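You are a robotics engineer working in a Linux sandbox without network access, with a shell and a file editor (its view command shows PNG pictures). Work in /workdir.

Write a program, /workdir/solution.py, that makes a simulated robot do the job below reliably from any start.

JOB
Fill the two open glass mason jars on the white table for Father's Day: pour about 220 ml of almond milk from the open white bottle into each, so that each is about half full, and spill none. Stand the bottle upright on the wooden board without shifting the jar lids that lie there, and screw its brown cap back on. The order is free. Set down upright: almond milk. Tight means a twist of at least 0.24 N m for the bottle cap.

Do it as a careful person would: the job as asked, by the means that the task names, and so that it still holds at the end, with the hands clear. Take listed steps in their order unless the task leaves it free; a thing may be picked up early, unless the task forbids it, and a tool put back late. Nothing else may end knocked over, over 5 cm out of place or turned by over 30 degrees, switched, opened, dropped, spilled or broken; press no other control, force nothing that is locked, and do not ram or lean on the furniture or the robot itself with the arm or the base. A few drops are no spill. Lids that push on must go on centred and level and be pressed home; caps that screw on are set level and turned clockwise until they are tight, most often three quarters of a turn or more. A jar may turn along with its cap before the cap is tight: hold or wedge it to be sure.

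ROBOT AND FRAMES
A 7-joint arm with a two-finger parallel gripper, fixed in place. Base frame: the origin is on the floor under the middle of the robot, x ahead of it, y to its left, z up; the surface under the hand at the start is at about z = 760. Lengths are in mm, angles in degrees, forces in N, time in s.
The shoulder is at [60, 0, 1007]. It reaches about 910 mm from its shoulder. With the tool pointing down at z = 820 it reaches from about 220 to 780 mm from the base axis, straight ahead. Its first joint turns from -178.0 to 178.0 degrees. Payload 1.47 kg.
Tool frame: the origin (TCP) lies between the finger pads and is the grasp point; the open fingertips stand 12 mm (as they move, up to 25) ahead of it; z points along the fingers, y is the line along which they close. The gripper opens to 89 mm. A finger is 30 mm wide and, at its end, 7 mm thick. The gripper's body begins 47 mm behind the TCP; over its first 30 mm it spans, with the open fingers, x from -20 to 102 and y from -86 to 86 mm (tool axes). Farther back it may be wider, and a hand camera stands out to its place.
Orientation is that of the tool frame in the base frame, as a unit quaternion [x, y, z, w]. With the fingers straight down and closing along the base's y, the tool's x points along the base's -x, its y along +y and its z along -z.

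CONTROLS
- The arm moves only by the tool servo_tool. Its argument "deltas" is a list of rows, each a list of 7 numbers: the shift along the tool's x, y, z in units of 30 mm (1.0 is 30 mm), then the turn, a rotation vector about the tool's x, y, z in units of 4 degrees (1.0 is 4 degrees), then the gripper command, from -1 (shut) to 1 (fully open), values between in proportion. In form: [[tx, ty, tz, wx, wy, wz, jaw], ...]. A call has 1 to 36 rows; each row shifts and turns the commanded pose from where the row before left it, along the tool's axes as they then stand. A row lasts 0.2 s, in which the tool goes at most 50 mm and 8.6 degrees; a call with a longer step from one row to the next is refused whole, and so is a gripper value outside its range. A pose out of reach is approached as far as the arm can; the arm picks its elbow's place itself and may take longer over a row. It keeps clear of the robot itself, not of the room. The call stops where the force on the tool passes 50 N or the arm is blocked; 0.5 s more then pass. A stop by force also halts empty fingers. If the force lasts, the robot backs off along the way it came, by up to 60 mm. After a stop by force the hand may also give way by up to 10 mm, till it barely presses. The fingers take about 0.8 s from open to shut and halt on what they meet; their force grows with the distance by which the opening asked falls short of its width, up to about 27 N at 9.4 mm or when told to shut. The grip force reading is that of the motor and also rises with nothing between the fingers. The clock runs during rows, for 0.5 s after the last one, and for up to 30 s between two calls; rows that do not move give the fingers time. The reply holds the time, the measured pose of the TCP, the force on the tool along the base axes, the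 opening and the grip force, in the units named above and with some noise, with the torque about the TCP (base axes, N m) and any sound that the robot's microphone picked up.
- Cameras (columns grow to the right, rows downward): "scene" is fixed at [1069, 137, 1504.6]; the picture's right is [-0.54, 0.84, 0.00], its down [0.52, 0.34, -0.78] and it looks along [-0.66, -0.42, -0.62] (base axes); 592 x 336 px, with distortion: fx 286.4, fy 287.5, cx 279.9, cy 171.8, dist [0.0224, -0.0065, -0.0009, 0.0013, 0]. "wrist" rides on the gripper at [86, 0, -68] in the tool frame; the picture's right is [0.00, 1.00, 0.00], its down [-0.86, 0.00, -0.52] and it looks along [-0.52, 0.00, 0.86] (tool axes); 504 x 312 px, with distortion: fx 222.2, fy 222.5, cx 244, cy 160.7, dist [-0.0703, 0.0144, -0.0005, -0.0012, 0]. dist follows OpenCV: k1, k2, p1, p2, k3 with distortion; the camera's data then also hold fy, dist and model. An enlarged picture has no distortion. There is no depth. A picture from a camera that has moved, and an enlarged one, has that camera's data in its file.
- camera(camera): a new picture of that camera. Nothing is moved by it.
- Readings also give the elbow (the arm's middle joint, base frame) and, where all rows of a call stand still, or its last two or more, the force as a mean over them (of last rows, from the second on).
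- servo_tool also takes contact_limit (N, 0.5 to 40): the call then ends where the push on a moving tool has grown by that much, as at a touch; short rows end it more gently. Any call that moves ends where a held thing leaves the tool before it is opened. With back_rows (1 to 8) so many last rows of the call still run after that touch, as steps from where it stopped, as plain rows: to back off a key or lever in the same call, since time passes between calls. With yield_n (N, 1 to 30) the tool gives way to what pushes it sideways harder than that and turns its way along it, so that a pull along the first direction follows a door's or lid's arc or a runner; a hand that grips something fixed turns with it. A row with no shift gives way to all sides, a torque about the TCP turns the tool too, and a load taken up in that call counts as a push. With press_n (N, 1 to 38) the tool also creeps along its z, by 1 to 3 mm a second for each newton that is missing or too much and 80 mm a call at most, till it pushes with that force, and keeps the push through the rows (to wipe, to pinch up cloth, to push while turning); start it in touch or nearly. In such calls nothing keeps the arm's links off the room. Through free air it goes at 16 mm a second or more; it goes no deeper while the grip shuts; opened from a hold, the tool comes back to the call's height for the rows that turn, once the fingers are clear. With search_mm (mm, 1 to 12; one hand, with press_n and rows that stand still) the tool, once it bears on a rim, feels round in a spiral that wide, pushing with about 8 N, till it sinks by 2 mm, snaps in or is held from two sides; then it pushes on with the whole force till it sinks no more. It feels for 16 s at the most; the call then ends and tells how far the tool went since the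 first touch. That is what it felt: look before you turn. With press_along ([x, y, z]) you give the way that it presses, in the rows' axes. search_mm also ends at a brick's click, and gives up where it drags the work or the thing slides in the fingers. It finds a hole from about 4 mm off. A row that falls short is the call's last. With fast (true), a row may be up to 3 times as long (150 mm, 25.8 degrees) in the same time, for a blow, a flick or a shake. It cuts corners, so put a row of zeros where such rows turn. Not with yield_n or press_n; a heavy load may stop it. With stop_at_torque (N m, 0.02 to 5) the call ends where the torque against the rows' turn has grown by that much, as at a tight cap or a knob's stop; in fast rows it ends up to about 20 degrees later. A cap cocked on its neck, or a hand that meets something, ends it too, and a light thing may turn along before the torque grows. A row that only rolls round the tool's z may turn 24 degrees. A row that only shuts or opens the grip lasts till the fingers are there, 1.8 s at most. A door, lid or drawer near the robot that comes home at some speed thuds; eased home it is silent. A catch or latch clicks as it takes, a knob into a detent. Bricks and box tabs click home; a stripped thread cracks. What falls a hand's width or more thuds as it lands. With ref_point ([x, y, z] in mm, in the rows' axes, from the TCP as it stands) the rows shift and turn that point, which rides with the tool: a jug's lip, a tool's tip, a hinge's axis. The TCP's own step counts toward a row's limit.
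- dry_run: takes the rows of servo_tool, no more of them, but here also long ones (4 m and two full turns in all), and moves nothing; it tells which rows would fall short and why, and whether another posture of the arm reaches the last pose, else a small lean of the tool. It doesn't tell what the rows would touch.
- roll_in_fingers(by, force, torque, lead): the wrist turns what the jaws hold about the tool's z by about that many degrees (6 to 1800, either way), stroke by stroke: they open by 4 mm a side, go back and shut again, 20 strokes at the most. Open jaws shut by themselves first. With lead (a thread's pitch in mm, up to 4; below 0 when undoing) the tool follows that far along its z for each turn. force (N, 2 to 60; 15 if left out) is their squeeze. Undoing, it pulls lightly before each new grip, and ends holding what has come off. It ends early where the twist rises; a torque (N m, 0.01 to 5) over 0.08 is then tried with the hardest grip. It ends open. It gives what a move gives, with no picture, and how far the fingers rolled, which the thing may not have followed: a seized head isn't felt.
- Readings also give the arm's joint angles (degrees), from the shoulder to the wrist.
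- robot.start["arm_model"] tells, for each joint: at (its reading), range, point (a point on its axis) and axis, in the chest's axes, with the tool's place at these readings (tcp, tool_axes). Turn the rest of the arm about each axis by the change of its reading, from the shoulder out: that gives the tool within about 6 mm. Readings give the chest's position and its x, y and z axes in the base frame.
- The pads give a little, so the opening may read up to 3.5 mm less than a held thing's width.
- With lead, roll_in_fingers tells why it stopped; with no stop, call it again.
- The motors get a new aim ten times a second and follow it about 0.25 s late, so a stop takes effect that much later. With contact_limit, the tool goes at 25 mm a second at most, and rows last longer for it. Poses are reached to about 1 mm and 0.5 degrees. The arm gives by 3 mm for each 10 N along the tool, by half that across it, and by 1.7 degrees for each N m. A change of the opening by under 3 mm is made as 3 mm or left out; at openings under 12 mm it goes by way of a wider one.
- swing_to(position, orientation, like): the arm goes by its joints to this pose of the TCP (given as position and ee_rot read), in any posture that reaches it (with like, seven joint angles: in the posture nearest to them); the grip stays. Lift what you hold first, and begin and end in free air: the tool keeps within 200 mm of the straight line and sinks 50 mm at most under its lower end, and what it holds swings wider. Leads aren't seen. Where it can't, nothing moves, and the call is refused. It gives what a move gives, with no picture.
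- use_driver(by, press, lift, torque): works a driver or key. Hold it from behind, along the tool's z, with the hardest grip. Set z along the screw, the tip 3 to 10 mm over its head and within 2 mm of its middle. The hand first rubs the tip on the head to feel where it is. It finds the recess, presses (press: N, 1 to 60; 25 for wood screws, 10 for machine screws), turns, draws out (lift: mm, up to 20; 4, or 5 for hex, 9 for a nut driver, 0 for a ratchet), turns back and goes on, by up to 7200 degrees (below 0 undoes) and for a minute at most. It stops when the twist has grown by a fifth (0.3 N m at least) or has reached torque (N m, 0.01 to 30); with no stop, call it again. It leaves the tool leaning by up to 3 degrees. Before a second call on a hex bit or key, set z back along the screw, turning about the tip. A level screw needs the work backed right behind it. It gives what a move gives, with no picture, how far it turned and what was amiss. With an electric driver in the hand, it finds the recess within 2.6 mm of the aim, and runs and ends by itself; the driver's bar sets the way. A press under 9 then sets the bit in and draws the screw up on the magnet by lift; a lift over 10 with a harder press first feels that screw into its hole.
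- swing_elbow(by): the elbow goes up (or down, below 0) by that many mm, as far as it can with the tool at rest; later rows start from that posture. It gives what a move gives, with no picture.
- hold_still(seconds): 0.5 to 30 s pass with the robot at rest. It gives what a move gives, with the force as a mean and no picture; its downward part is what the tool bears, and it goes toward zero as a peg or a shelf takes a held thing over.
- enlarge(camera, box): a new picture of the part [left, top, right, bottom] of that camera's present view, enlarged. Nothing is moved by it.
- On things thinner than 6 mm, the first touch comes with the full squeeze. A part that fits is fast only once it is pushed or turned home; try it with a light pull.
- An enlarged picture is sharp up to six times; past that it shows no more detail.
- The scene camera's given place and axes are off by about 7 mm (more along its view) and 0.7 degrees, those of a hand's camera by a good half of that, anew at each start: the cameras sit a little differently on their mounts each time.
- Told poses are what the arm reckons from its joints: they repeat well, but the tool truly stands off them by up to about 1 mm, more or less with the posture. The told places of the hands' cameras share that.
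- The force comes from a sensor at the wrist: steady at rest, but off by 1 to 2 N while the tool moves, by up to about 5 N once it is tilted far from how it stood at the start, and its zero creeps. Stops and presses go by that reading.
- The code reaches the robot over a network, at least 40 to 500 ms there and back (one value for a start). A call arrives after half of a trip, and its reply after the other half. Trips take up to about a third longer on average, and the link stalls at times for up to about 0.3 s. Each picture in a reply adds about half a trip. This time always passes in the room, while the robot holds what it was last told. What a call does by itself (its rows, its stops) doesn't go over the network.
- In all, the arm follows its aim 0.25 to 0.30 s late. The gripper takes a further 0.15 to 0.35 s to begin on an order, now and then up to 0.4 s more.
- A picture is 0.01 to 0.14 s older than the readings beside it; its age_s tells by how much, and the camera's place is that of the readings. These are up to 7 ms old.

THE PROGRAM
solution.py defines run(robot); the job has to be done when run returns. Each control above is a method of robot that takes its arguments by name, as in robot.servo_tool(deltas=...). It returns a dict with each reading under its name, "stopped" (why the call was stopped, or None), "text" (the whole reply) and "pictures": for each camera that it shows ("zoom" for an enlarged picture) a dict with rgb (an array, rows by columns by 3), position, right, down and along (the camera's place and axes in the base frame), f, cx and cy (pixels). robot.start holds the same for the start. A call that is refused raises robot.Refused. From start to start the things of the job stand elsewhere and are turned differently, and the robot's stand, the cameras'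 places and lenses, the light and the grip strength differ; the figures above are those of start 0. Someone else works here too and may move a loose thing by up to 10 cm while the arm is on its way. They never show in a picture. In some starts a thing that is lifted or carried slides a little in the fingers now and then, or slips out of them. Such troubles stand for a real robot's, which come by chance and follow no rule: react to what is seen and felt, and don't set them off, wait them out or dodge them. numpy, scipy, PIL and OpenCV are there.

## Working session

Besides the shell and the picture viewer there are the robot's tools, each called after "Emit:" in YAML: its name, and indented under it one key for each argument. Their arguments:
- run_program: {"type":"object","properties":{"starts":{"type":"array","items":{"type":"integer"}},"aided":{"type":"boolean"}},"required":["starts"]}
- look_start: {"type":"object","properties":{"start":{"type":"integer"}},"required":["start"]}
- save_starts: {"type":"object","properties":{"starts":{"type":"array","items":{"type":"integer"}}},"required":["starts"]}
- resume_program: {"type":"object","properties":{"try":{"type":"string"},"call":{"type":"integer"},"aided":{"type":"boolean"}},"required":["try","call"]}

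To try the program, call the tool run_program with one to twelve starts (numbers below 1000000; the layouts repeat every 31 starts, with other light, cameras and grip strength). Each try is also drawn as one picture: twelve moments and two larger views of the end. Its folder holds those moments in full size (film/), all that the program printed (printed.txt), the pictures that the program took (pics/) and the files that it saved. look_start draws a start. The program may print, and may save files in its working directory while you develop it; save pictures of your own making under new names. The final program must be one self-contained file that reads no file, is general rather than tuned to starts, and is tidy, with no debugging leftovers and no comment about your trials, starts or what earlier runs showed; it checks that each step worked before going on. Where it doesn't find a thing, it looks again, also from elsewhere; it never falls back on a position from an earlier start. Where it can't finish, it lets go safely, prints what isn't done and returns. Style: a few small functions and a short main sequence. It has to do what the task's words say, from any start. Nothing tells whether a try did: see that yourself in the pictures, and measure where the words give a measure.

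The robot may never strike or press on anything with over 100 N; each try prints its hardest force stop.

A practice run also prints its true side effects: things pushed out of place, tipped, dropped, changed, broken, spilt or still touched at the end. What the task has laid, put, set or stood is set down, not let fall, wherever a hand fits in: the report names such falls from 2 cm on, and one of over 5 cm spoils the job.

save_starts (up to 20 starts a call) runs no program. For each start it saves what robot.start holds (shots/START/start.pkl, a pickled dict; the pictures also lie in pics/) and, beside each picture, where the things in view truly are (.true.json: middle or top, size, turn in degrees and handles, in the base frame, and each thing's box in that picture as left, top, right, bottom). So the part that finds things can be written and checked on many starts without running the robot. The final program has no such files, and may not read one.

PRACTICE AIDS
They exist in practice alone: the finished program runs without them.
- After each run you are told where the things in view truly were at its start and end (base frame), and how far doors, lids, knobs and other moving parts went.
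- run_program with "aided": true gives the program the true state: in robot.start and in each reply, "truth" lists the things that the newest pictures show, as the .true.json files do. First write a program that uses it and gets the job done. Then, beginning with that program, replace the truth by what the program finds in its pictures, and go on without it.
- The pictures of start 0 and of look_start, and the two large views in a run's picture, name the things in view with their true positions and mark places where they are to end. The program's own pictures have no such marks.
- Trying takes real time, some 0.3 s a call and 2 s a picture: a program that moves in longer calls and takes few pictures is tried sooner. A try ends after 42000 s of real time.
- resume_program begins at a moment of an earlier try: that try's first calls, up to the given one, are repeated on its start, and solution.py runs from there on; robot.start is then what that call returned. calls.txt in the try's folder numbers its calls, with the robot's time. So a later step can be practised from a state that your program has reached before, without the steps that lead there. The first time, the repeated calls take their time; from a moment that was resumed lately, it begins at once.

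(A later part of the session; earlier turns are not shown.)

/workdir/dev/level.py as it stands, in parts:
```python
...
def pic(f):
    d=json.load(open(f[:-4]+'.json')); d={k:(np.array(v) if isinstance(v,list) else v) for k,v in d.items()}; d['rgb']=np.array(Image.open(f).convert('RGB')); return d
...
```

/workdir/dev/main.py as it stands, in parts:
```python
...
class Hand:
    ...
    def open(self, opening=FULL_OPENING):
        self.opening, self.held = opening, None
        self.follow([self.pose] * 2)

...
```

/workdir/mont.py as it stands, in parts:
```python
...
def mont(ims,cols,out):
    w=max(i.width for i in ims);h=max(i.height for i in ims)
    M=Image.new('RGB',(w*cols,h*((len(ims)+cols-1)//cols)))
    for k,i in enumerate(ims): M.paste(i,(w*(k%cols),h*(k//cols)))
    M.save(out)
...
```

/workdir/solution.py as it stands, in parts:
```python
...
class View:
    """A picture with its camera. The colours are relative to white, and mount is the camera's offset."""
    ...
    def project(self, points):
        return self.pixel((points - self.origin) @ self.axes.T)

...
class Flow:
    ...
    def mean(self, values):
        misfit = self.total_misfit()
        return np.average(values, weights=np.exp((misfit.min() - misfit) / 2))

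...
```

View /workdir/runs/032_start310/film.png

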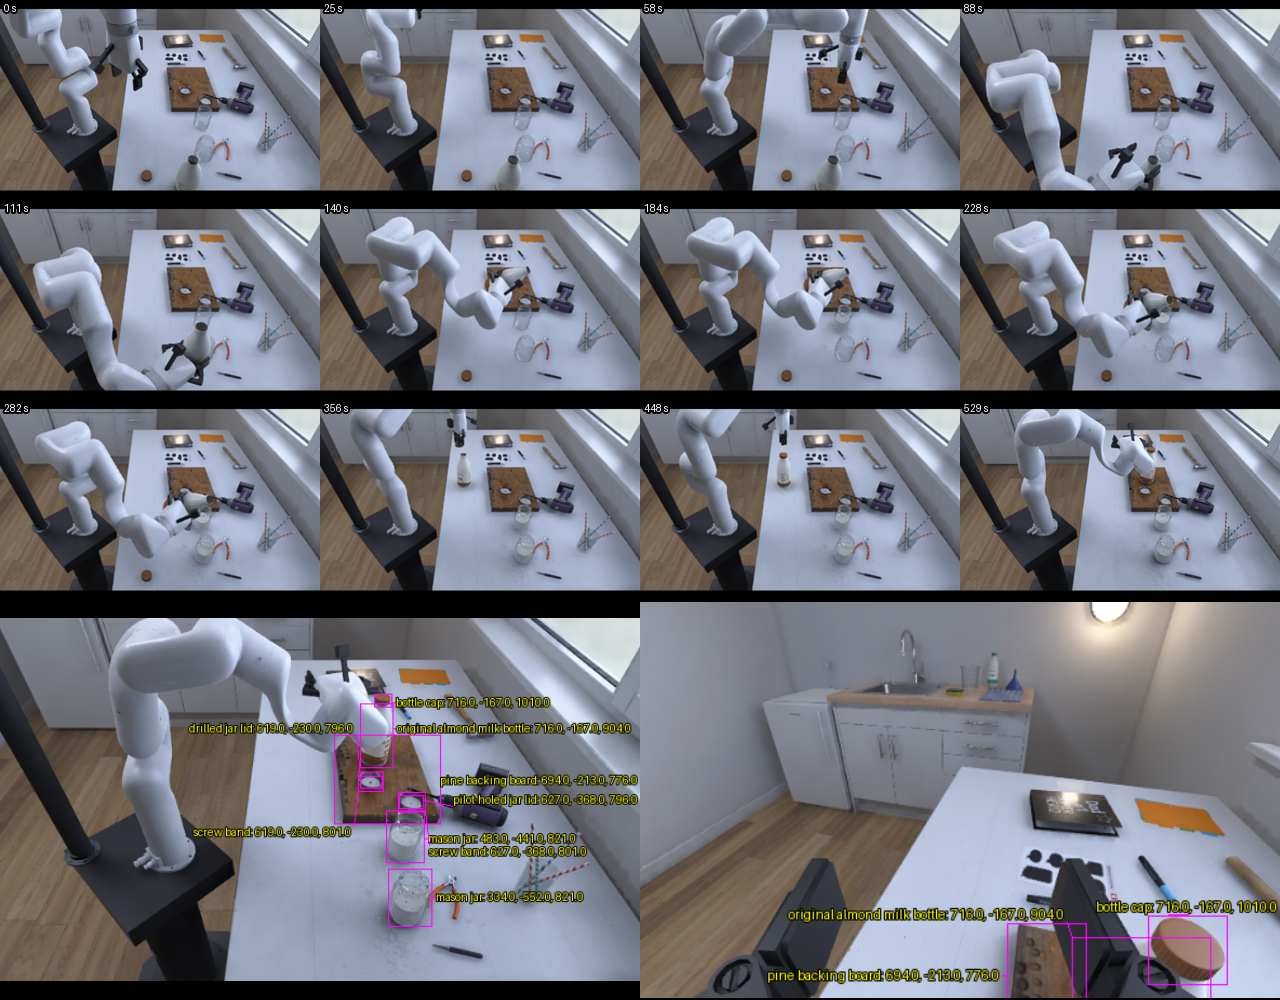

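```bash
cd /workdir && ls runs/032_start310/pics | head -6 && python - <<'E'
import sys,glob,json,numpy as np
sys.path.insert(0,'dev'); sys.path.insert(0,'.')
from PIL import Image
print(Image.open('runs/032_start310/film/00_0s.png').size)
for s in (310,311):
    print([f for f in glob.glob(f'runs/032_start{s}/pics/*scene*')])
E
cat mont.py
```

```text
000_scene.json
000_scene.png
000_wrist.json
000_wrist.png
004_wrist.json
004_wrist.png
(640, 400)
['runs/032_start310/pics/000_scene.png', 'runs/032_start310/pics/000_scene.json']
['runs/032_start311/pics/000_scene.png', 'runs/032_start311/pics/000_scene.json']
import sys
from PIL import Image, ImageDraw
import pickle
def mont(ims,cols,out):
    w=max(i.width for i in ims);h=max(i.height for i in ims)
    M=Image.new('RGB',(w*cols,h*((len(ims)+cols-1)//cols)))
    for k,i in enumerate(ims): M.paste(i,(w*(k%cols),h*(k//cols)))
    M.save(out)
if __name__=='__main__':
    for cam in ('scene','wrist'):
        for b in range(0,36,12):
            ims=[]
            for s in range(b,b+12):
                i=Image.fromarray(pickle.load(open(f'shots/{s}/start.pkl','rb'))['pictures'][cam]['rgb'])
                ImageDraw.Draw(i).text((5,5),str(s),fill=(255,255,0)); ims.append(i)
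            mont(ims,3,f'/tmp/m_{cam}_{b}.png')
```

```bash
cd /workdir && python - <<'E'
import glob,sys
from PIL import Image,ImageDraw
from mont import mont
ims=[]
for s in (310,311,312,313,316,320,323,332,333,334,336,338):
    f=sorted(glob.glob(f'runs/032_start{s}/film/*.png'))[-1]
    im=Image.open(f).convert('RGB'); ImageDraw.Draw(im).text((3,3),str(s),fill=(255,255,0)); ims.append(im)
mont(ims,3,'/tmp/ends.png')
E
```

```text
(no output)
```

View /tmp/ends.png

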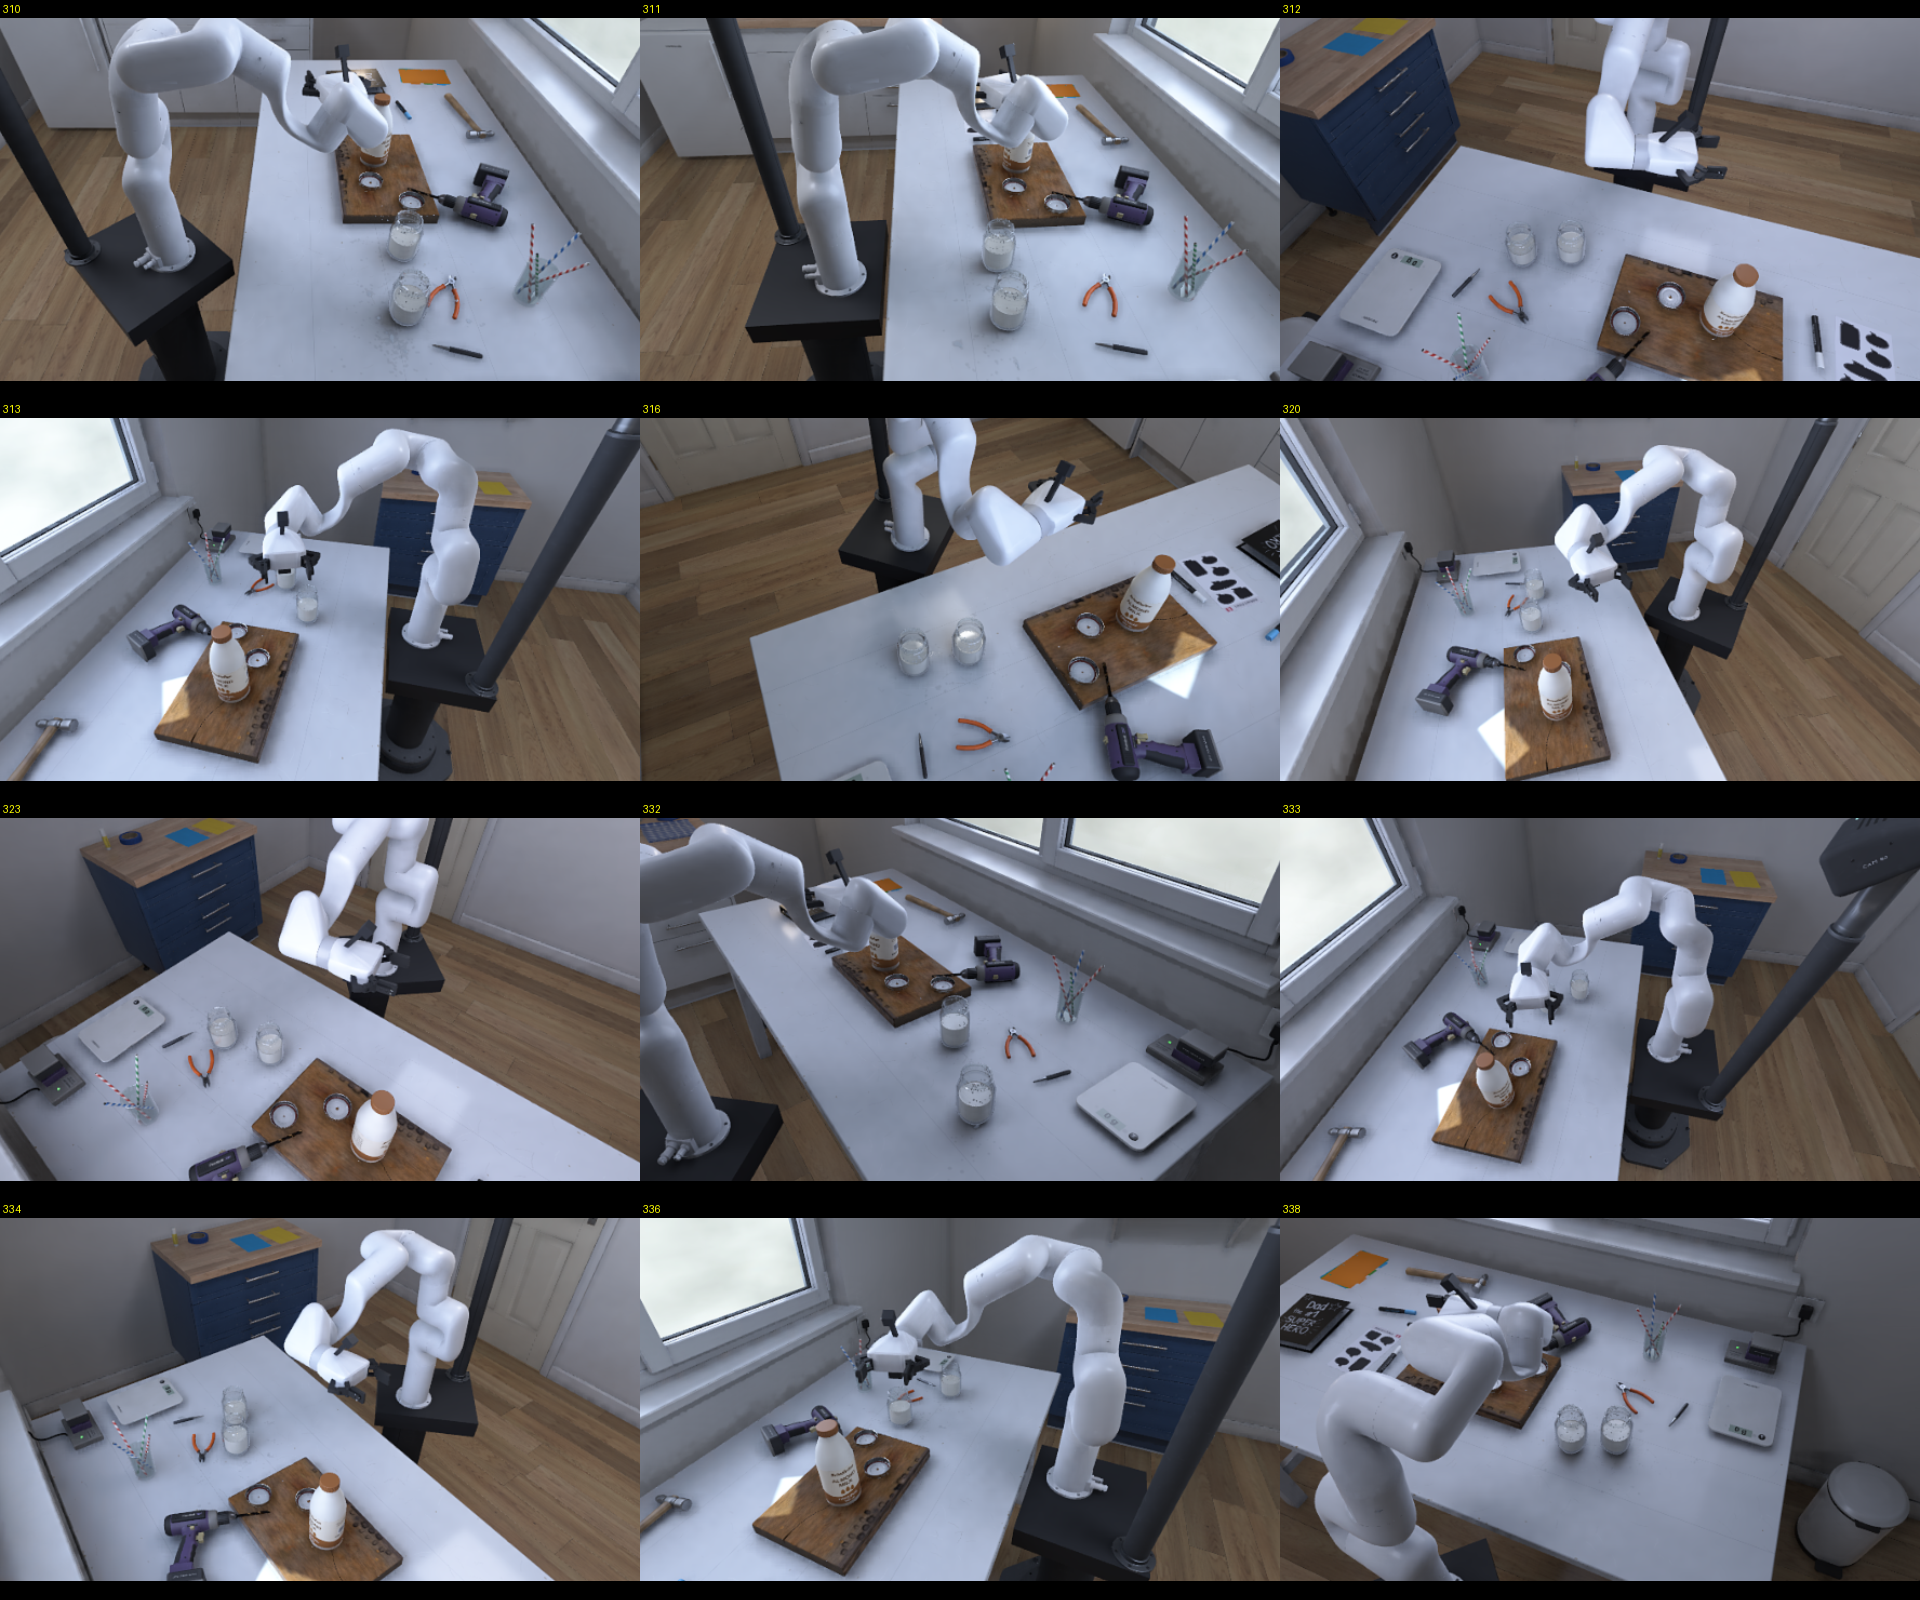

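```bash
cd /workdir && cat > dev/final_levels.py <<'E'
import sys,glob
sys.path.insert(0,'/workdir/dev'); sys.path.insert(0,'/workdir')
from level import *
J={310:[(334,-552),(483,-441)],311:[(448,-158),(454,8)],312:[(641,-189),(592,-63)],313:[(579,-149),(456,18)],
316:[(262,-438),(380,-363)],320:[(345,-560),(489,-455)],323:[(381,-572),(453,-431)],332:[(197,-583),(431,-503)],
333:[(431,-185),(540,-81)],334:[(429,-559),(301,-597)],336:[(631,-34),(544,-265)],338:[(277,-516),(325,-409)]}
for part,keys in enumerate((list(J)[:6],list(J)[6:])):
  ims=[]
  for s in keys:
    r=f'/workdir/runs/032_start{s}'
    p=pic(r+'/pics/000_scene.png'); H,W=p['rgb'].shape[:2]; k=640/W; top=(400-H*k)/2
    fs=sorted(glob.glob(r+'/film/*.png')); v=View(p,220.)
    for jar in J[s]:
        def px(P):
            u,w=v.project(np.array(P,float)); return (u+.5)*k,(w+.5)*k+top
        u,w=px([*jar,821]); dist=np.linalg.norm(v.origin-[*jar,821]); h=95*p['f']*k/dist; box=(u-h*.85,w-h,u+h*.85,w+h); Z=300/(2*h)
        fr=[Image.open(f).convert('RGB').transform((255,300),Image.EXTENT,box,Image.BICUBIC) for f in fs]
        A=np.array([np.array(f,float) for f in fr])
        def med(ix):
            m=np.median(A[ix],0); return ix[int(np.argmin([np.abs(A[i]-m).mean() for i in ix]))]
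        a,b=med([0,1,2,3]),med([9,10,11])
        lo,hi=np.percentile(A[b],[2,99.7])
        for i,mark in ((a,0),(b,0),(b,1)):
            im=Image.fromarray(np.clip((A[i]-lo)/(hi-lo)*235+10,0,255).astype(np.uint8)); d=ImageDraw.Draw(im)
            if mark:
                t=np.radians(np.arange(0,360,15))
                for z,R,col in ((882,31.3,(0,170,0)),(820,35.3,(255,0,0)),(764,35.3,(0,0,255))):
                    x,y=px(np.c_[jar[0]+R*np.cos(t),jar[1]+R*np.sin(t),0*t+z])
                    for X,Y in zip((x-box[0])*Z,(y-box[1])*Z): d.ellipse([X-1,Y-1,X+1,Y+1],fill=col)
            d.text((3,3),f'{s} '+fs[i].split('_')[-1][:-4],fill=(255,0,0)); ims.append(im)
  mont(ims,6,f'/tmp/lv{part}.png')
E
python dev/final_levels.py; for s in 310 311 312 313 316 320 323 332 333 334 336 338; do cmp solution.py runs/032_start$s/solution.py; echo $s $(cat runs/032_start$s/printed.txt); grep -v -E '^[0-9]+ [0-9.]+ s [a-z_]+$' runs/032_start$s/calls.txt | grep -i -E 'torque|twist' | cut -c1-150; done
```

```text
310 Jar 1 holds about 222 ml. Jar 2 holds about 218 ml.
311 Jar 1 holds about 225 ml. Jar 2 holds about 227 ml.
312 Jar 1 holds about 219 ml. Jar 2 holds about 217 ml.
313 Jar 1 holds about 221 ml. Jar 2 holds about 223 ml.
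316 Jar 1 holds about 224 ml. Jar 2 holds about 217 ml.
320 Jar 1 holds about 225 ml. Jar 2 holds about 220 ml.
323 Jar 1 holds about 219 ml. Jar 2 holds about 216 ml.
332 Jar 1 holds about 218 ml. Jar 2 holds about 229 ml.
333 Jar 1 holds about 215 ml. Jar 2 holds about 217 ml.
334 Jar 1 holds about 216 ml. Jar 2 holds about 221 ml.
336 Jar 1 holds about 222 ml. Jar 2 holds about 218 ml.
338 Jar 1 holds about 212 ml. Jar 2 holds about 220 ml.
```

View /tmp/lv0.png

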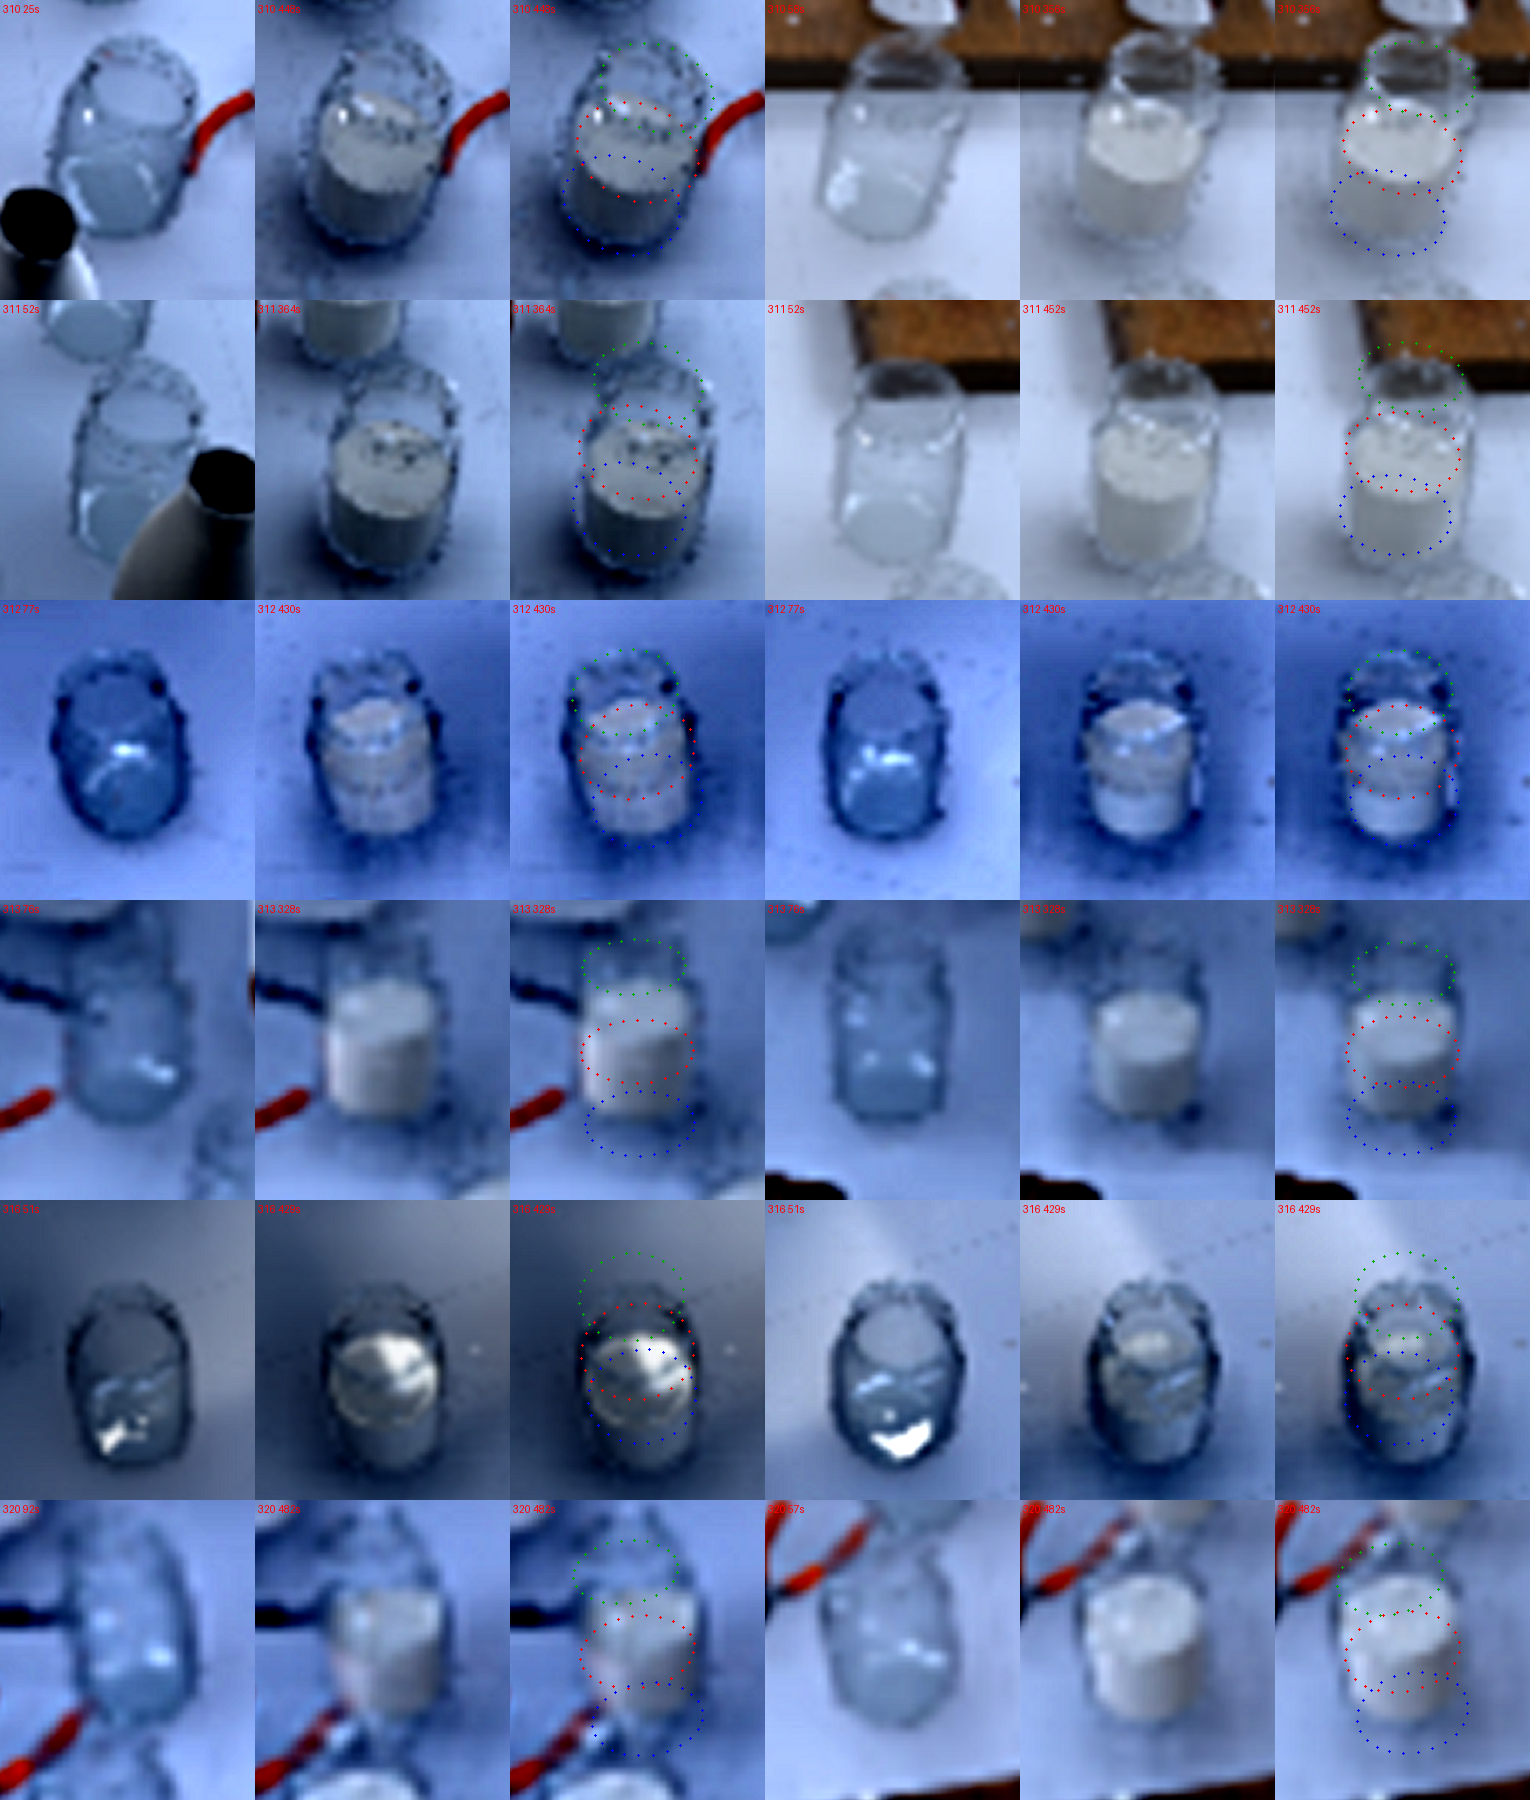

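View /tmp/lv1.png

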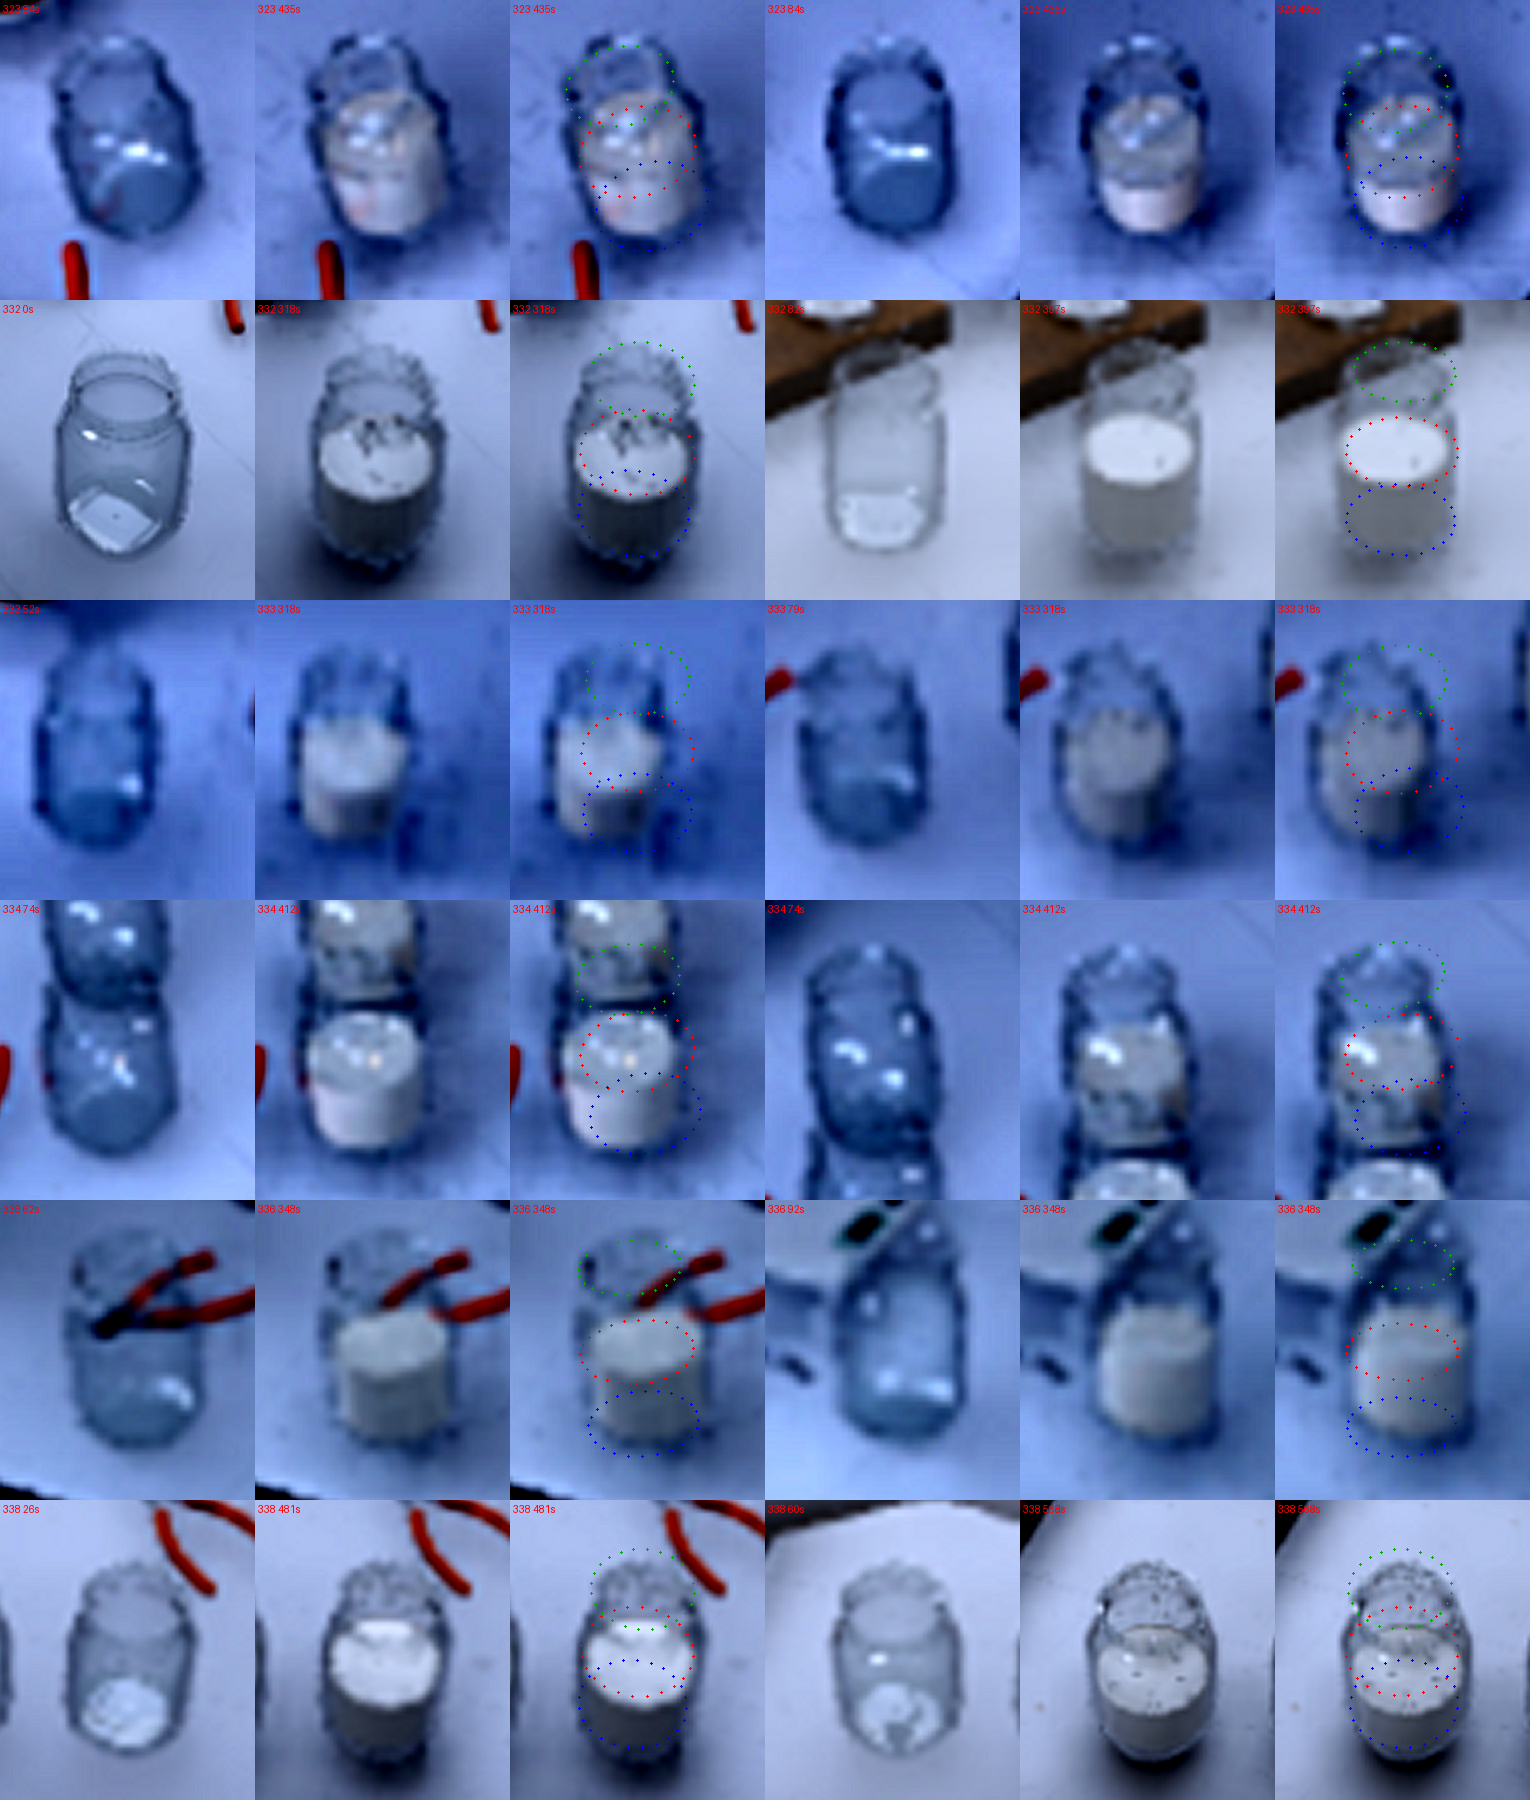

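```bash
cd /workdir && python - <<'E'
from PIL import Image
from mont import mont
mont([Image.open(f'runs/032_start310/film/{n}.png').convert('RGB').crop((340,190,480,380)).resize((560,760),Image.BICUBIC) for n in ('00_0s','11_529s')],2,'/tmp/a.png')
E
for s in 310 311 312 313 316 320 323 332 333 334 336 338; do echo $s enlarge=$(grep -c enlarge runs/032_start$s/calls.txt) servo=$(grep -c servo_tool runs/032_start$s/calls.txt) hold=$(grep -c hold_still runs/032_start$s/calls.txt); done; grep -n -E "open\(['\"f]|pickle|truth|import os" solution.py
```

```text
310 enlarge=17 servo=180 hold=69
311 enlarge=17 servo=181 hold=68
312 enlarge=17 servo=180 hold=69
313 enlarge=17 servo=181 hold=71
316 enlarge=17 servo=181 hold=70
320 enlarge=19 servo=181 hold=68
323 enlarge=17 servo=180 hold=68
332 enlarge=17 servo=182 hold=71
333 enlarge=17 servo=182 hold=69
334 enlarge=17 servo=179 hold=70
336 enlarge=17 servo=178 hold=69
338 enlarge=17 servo=179 hold=67
```

View /tmp/a.png

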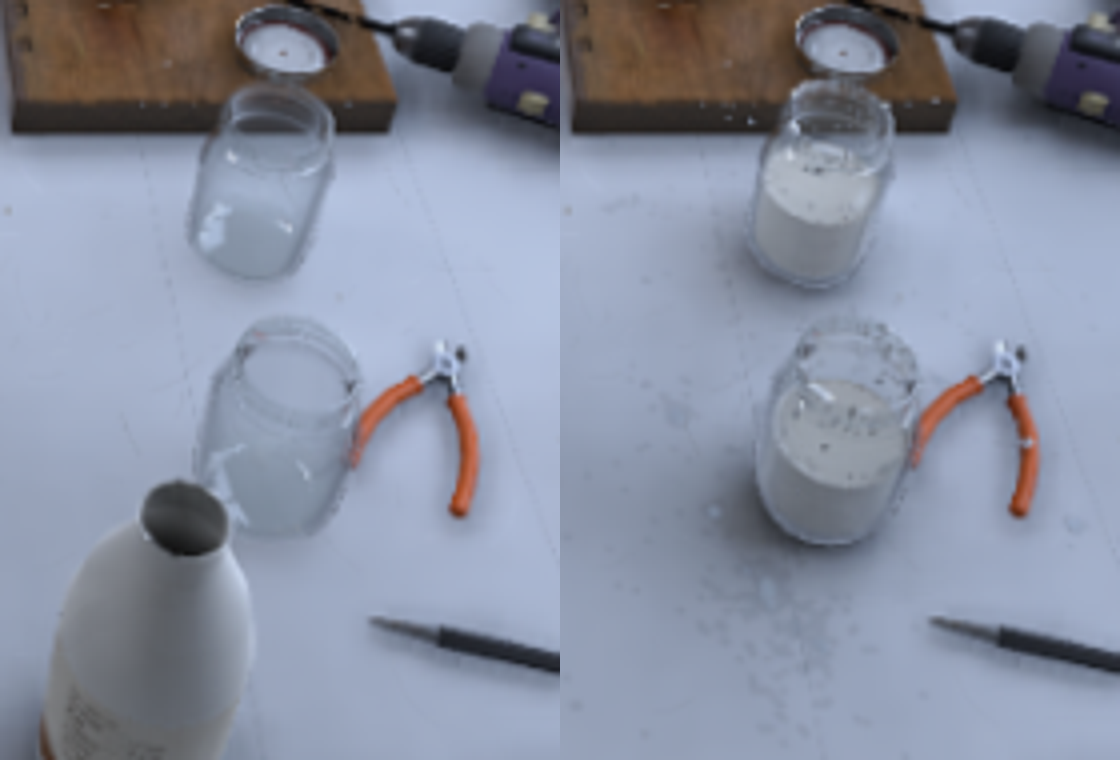

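```bash
cd /workdir && cat > dev/spray.py <<'E'
import sys,glob
sys.path.insert(0,'/workdir/dev'); sys.path.insert(0,'/workdir')
from level import *
J={310:[(334,-552),(483,-441)],311:[(448,-158),(454,8)],312:[(641,-189),(592,-63)],313:[(579,-149),(456,18)],
316:[(262,-438),(380,-363)],320:[(345,-560),(489,-455)],323:[(381,-572),(453,-431)],332:[(197,-583),(431,-503)],
333:[(431,-185),(540,-81)],334:[(429,-559),(301,-597)],336:[(631,-34),(544,-265)],338:[(277,-516),(325,-409)]}
for part,keys in enumerate((list(J)[:6],list(J)[6:])):
  ims=[]
  for s in keys:
    r=f'/workdir/runs/032_start{s}'
    p=pic(r+'/pics/000_scene.png'); H,W=p['rgb'].shape[:2]; k=640/W; top=(400-H*k)/2
    fs=sorted(glob.glob(r+'/film/*.png')); v=View(p,220.)
    jar=np.mean(J[s],0)
    u,w=v.project(np.array([*jar,780.])); u,w=(u+.5)*k,(w+.5)*k+top
    dist=np.linalg.norm(v.origin-[*jar,780]); h=270*p['f']*k/dist; box=(u-h,w-h,u+h,w+h)
    for f in (fs[0],fs[-1]):
        im=Image.open(f).convert('RGB').transform((450,450),Image.EXTENT,box,Image.BICUBIC)
        ImageDraw.Draw(im).text((3,3),f'{s} '+f.split('_')[-1][:-4],fill=(255,0,0)); ims.append(im)
  mont(ims,4,f'/tmp/sp{part}.png')
E
python dev/spray.py
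```

```text
(no output)
```

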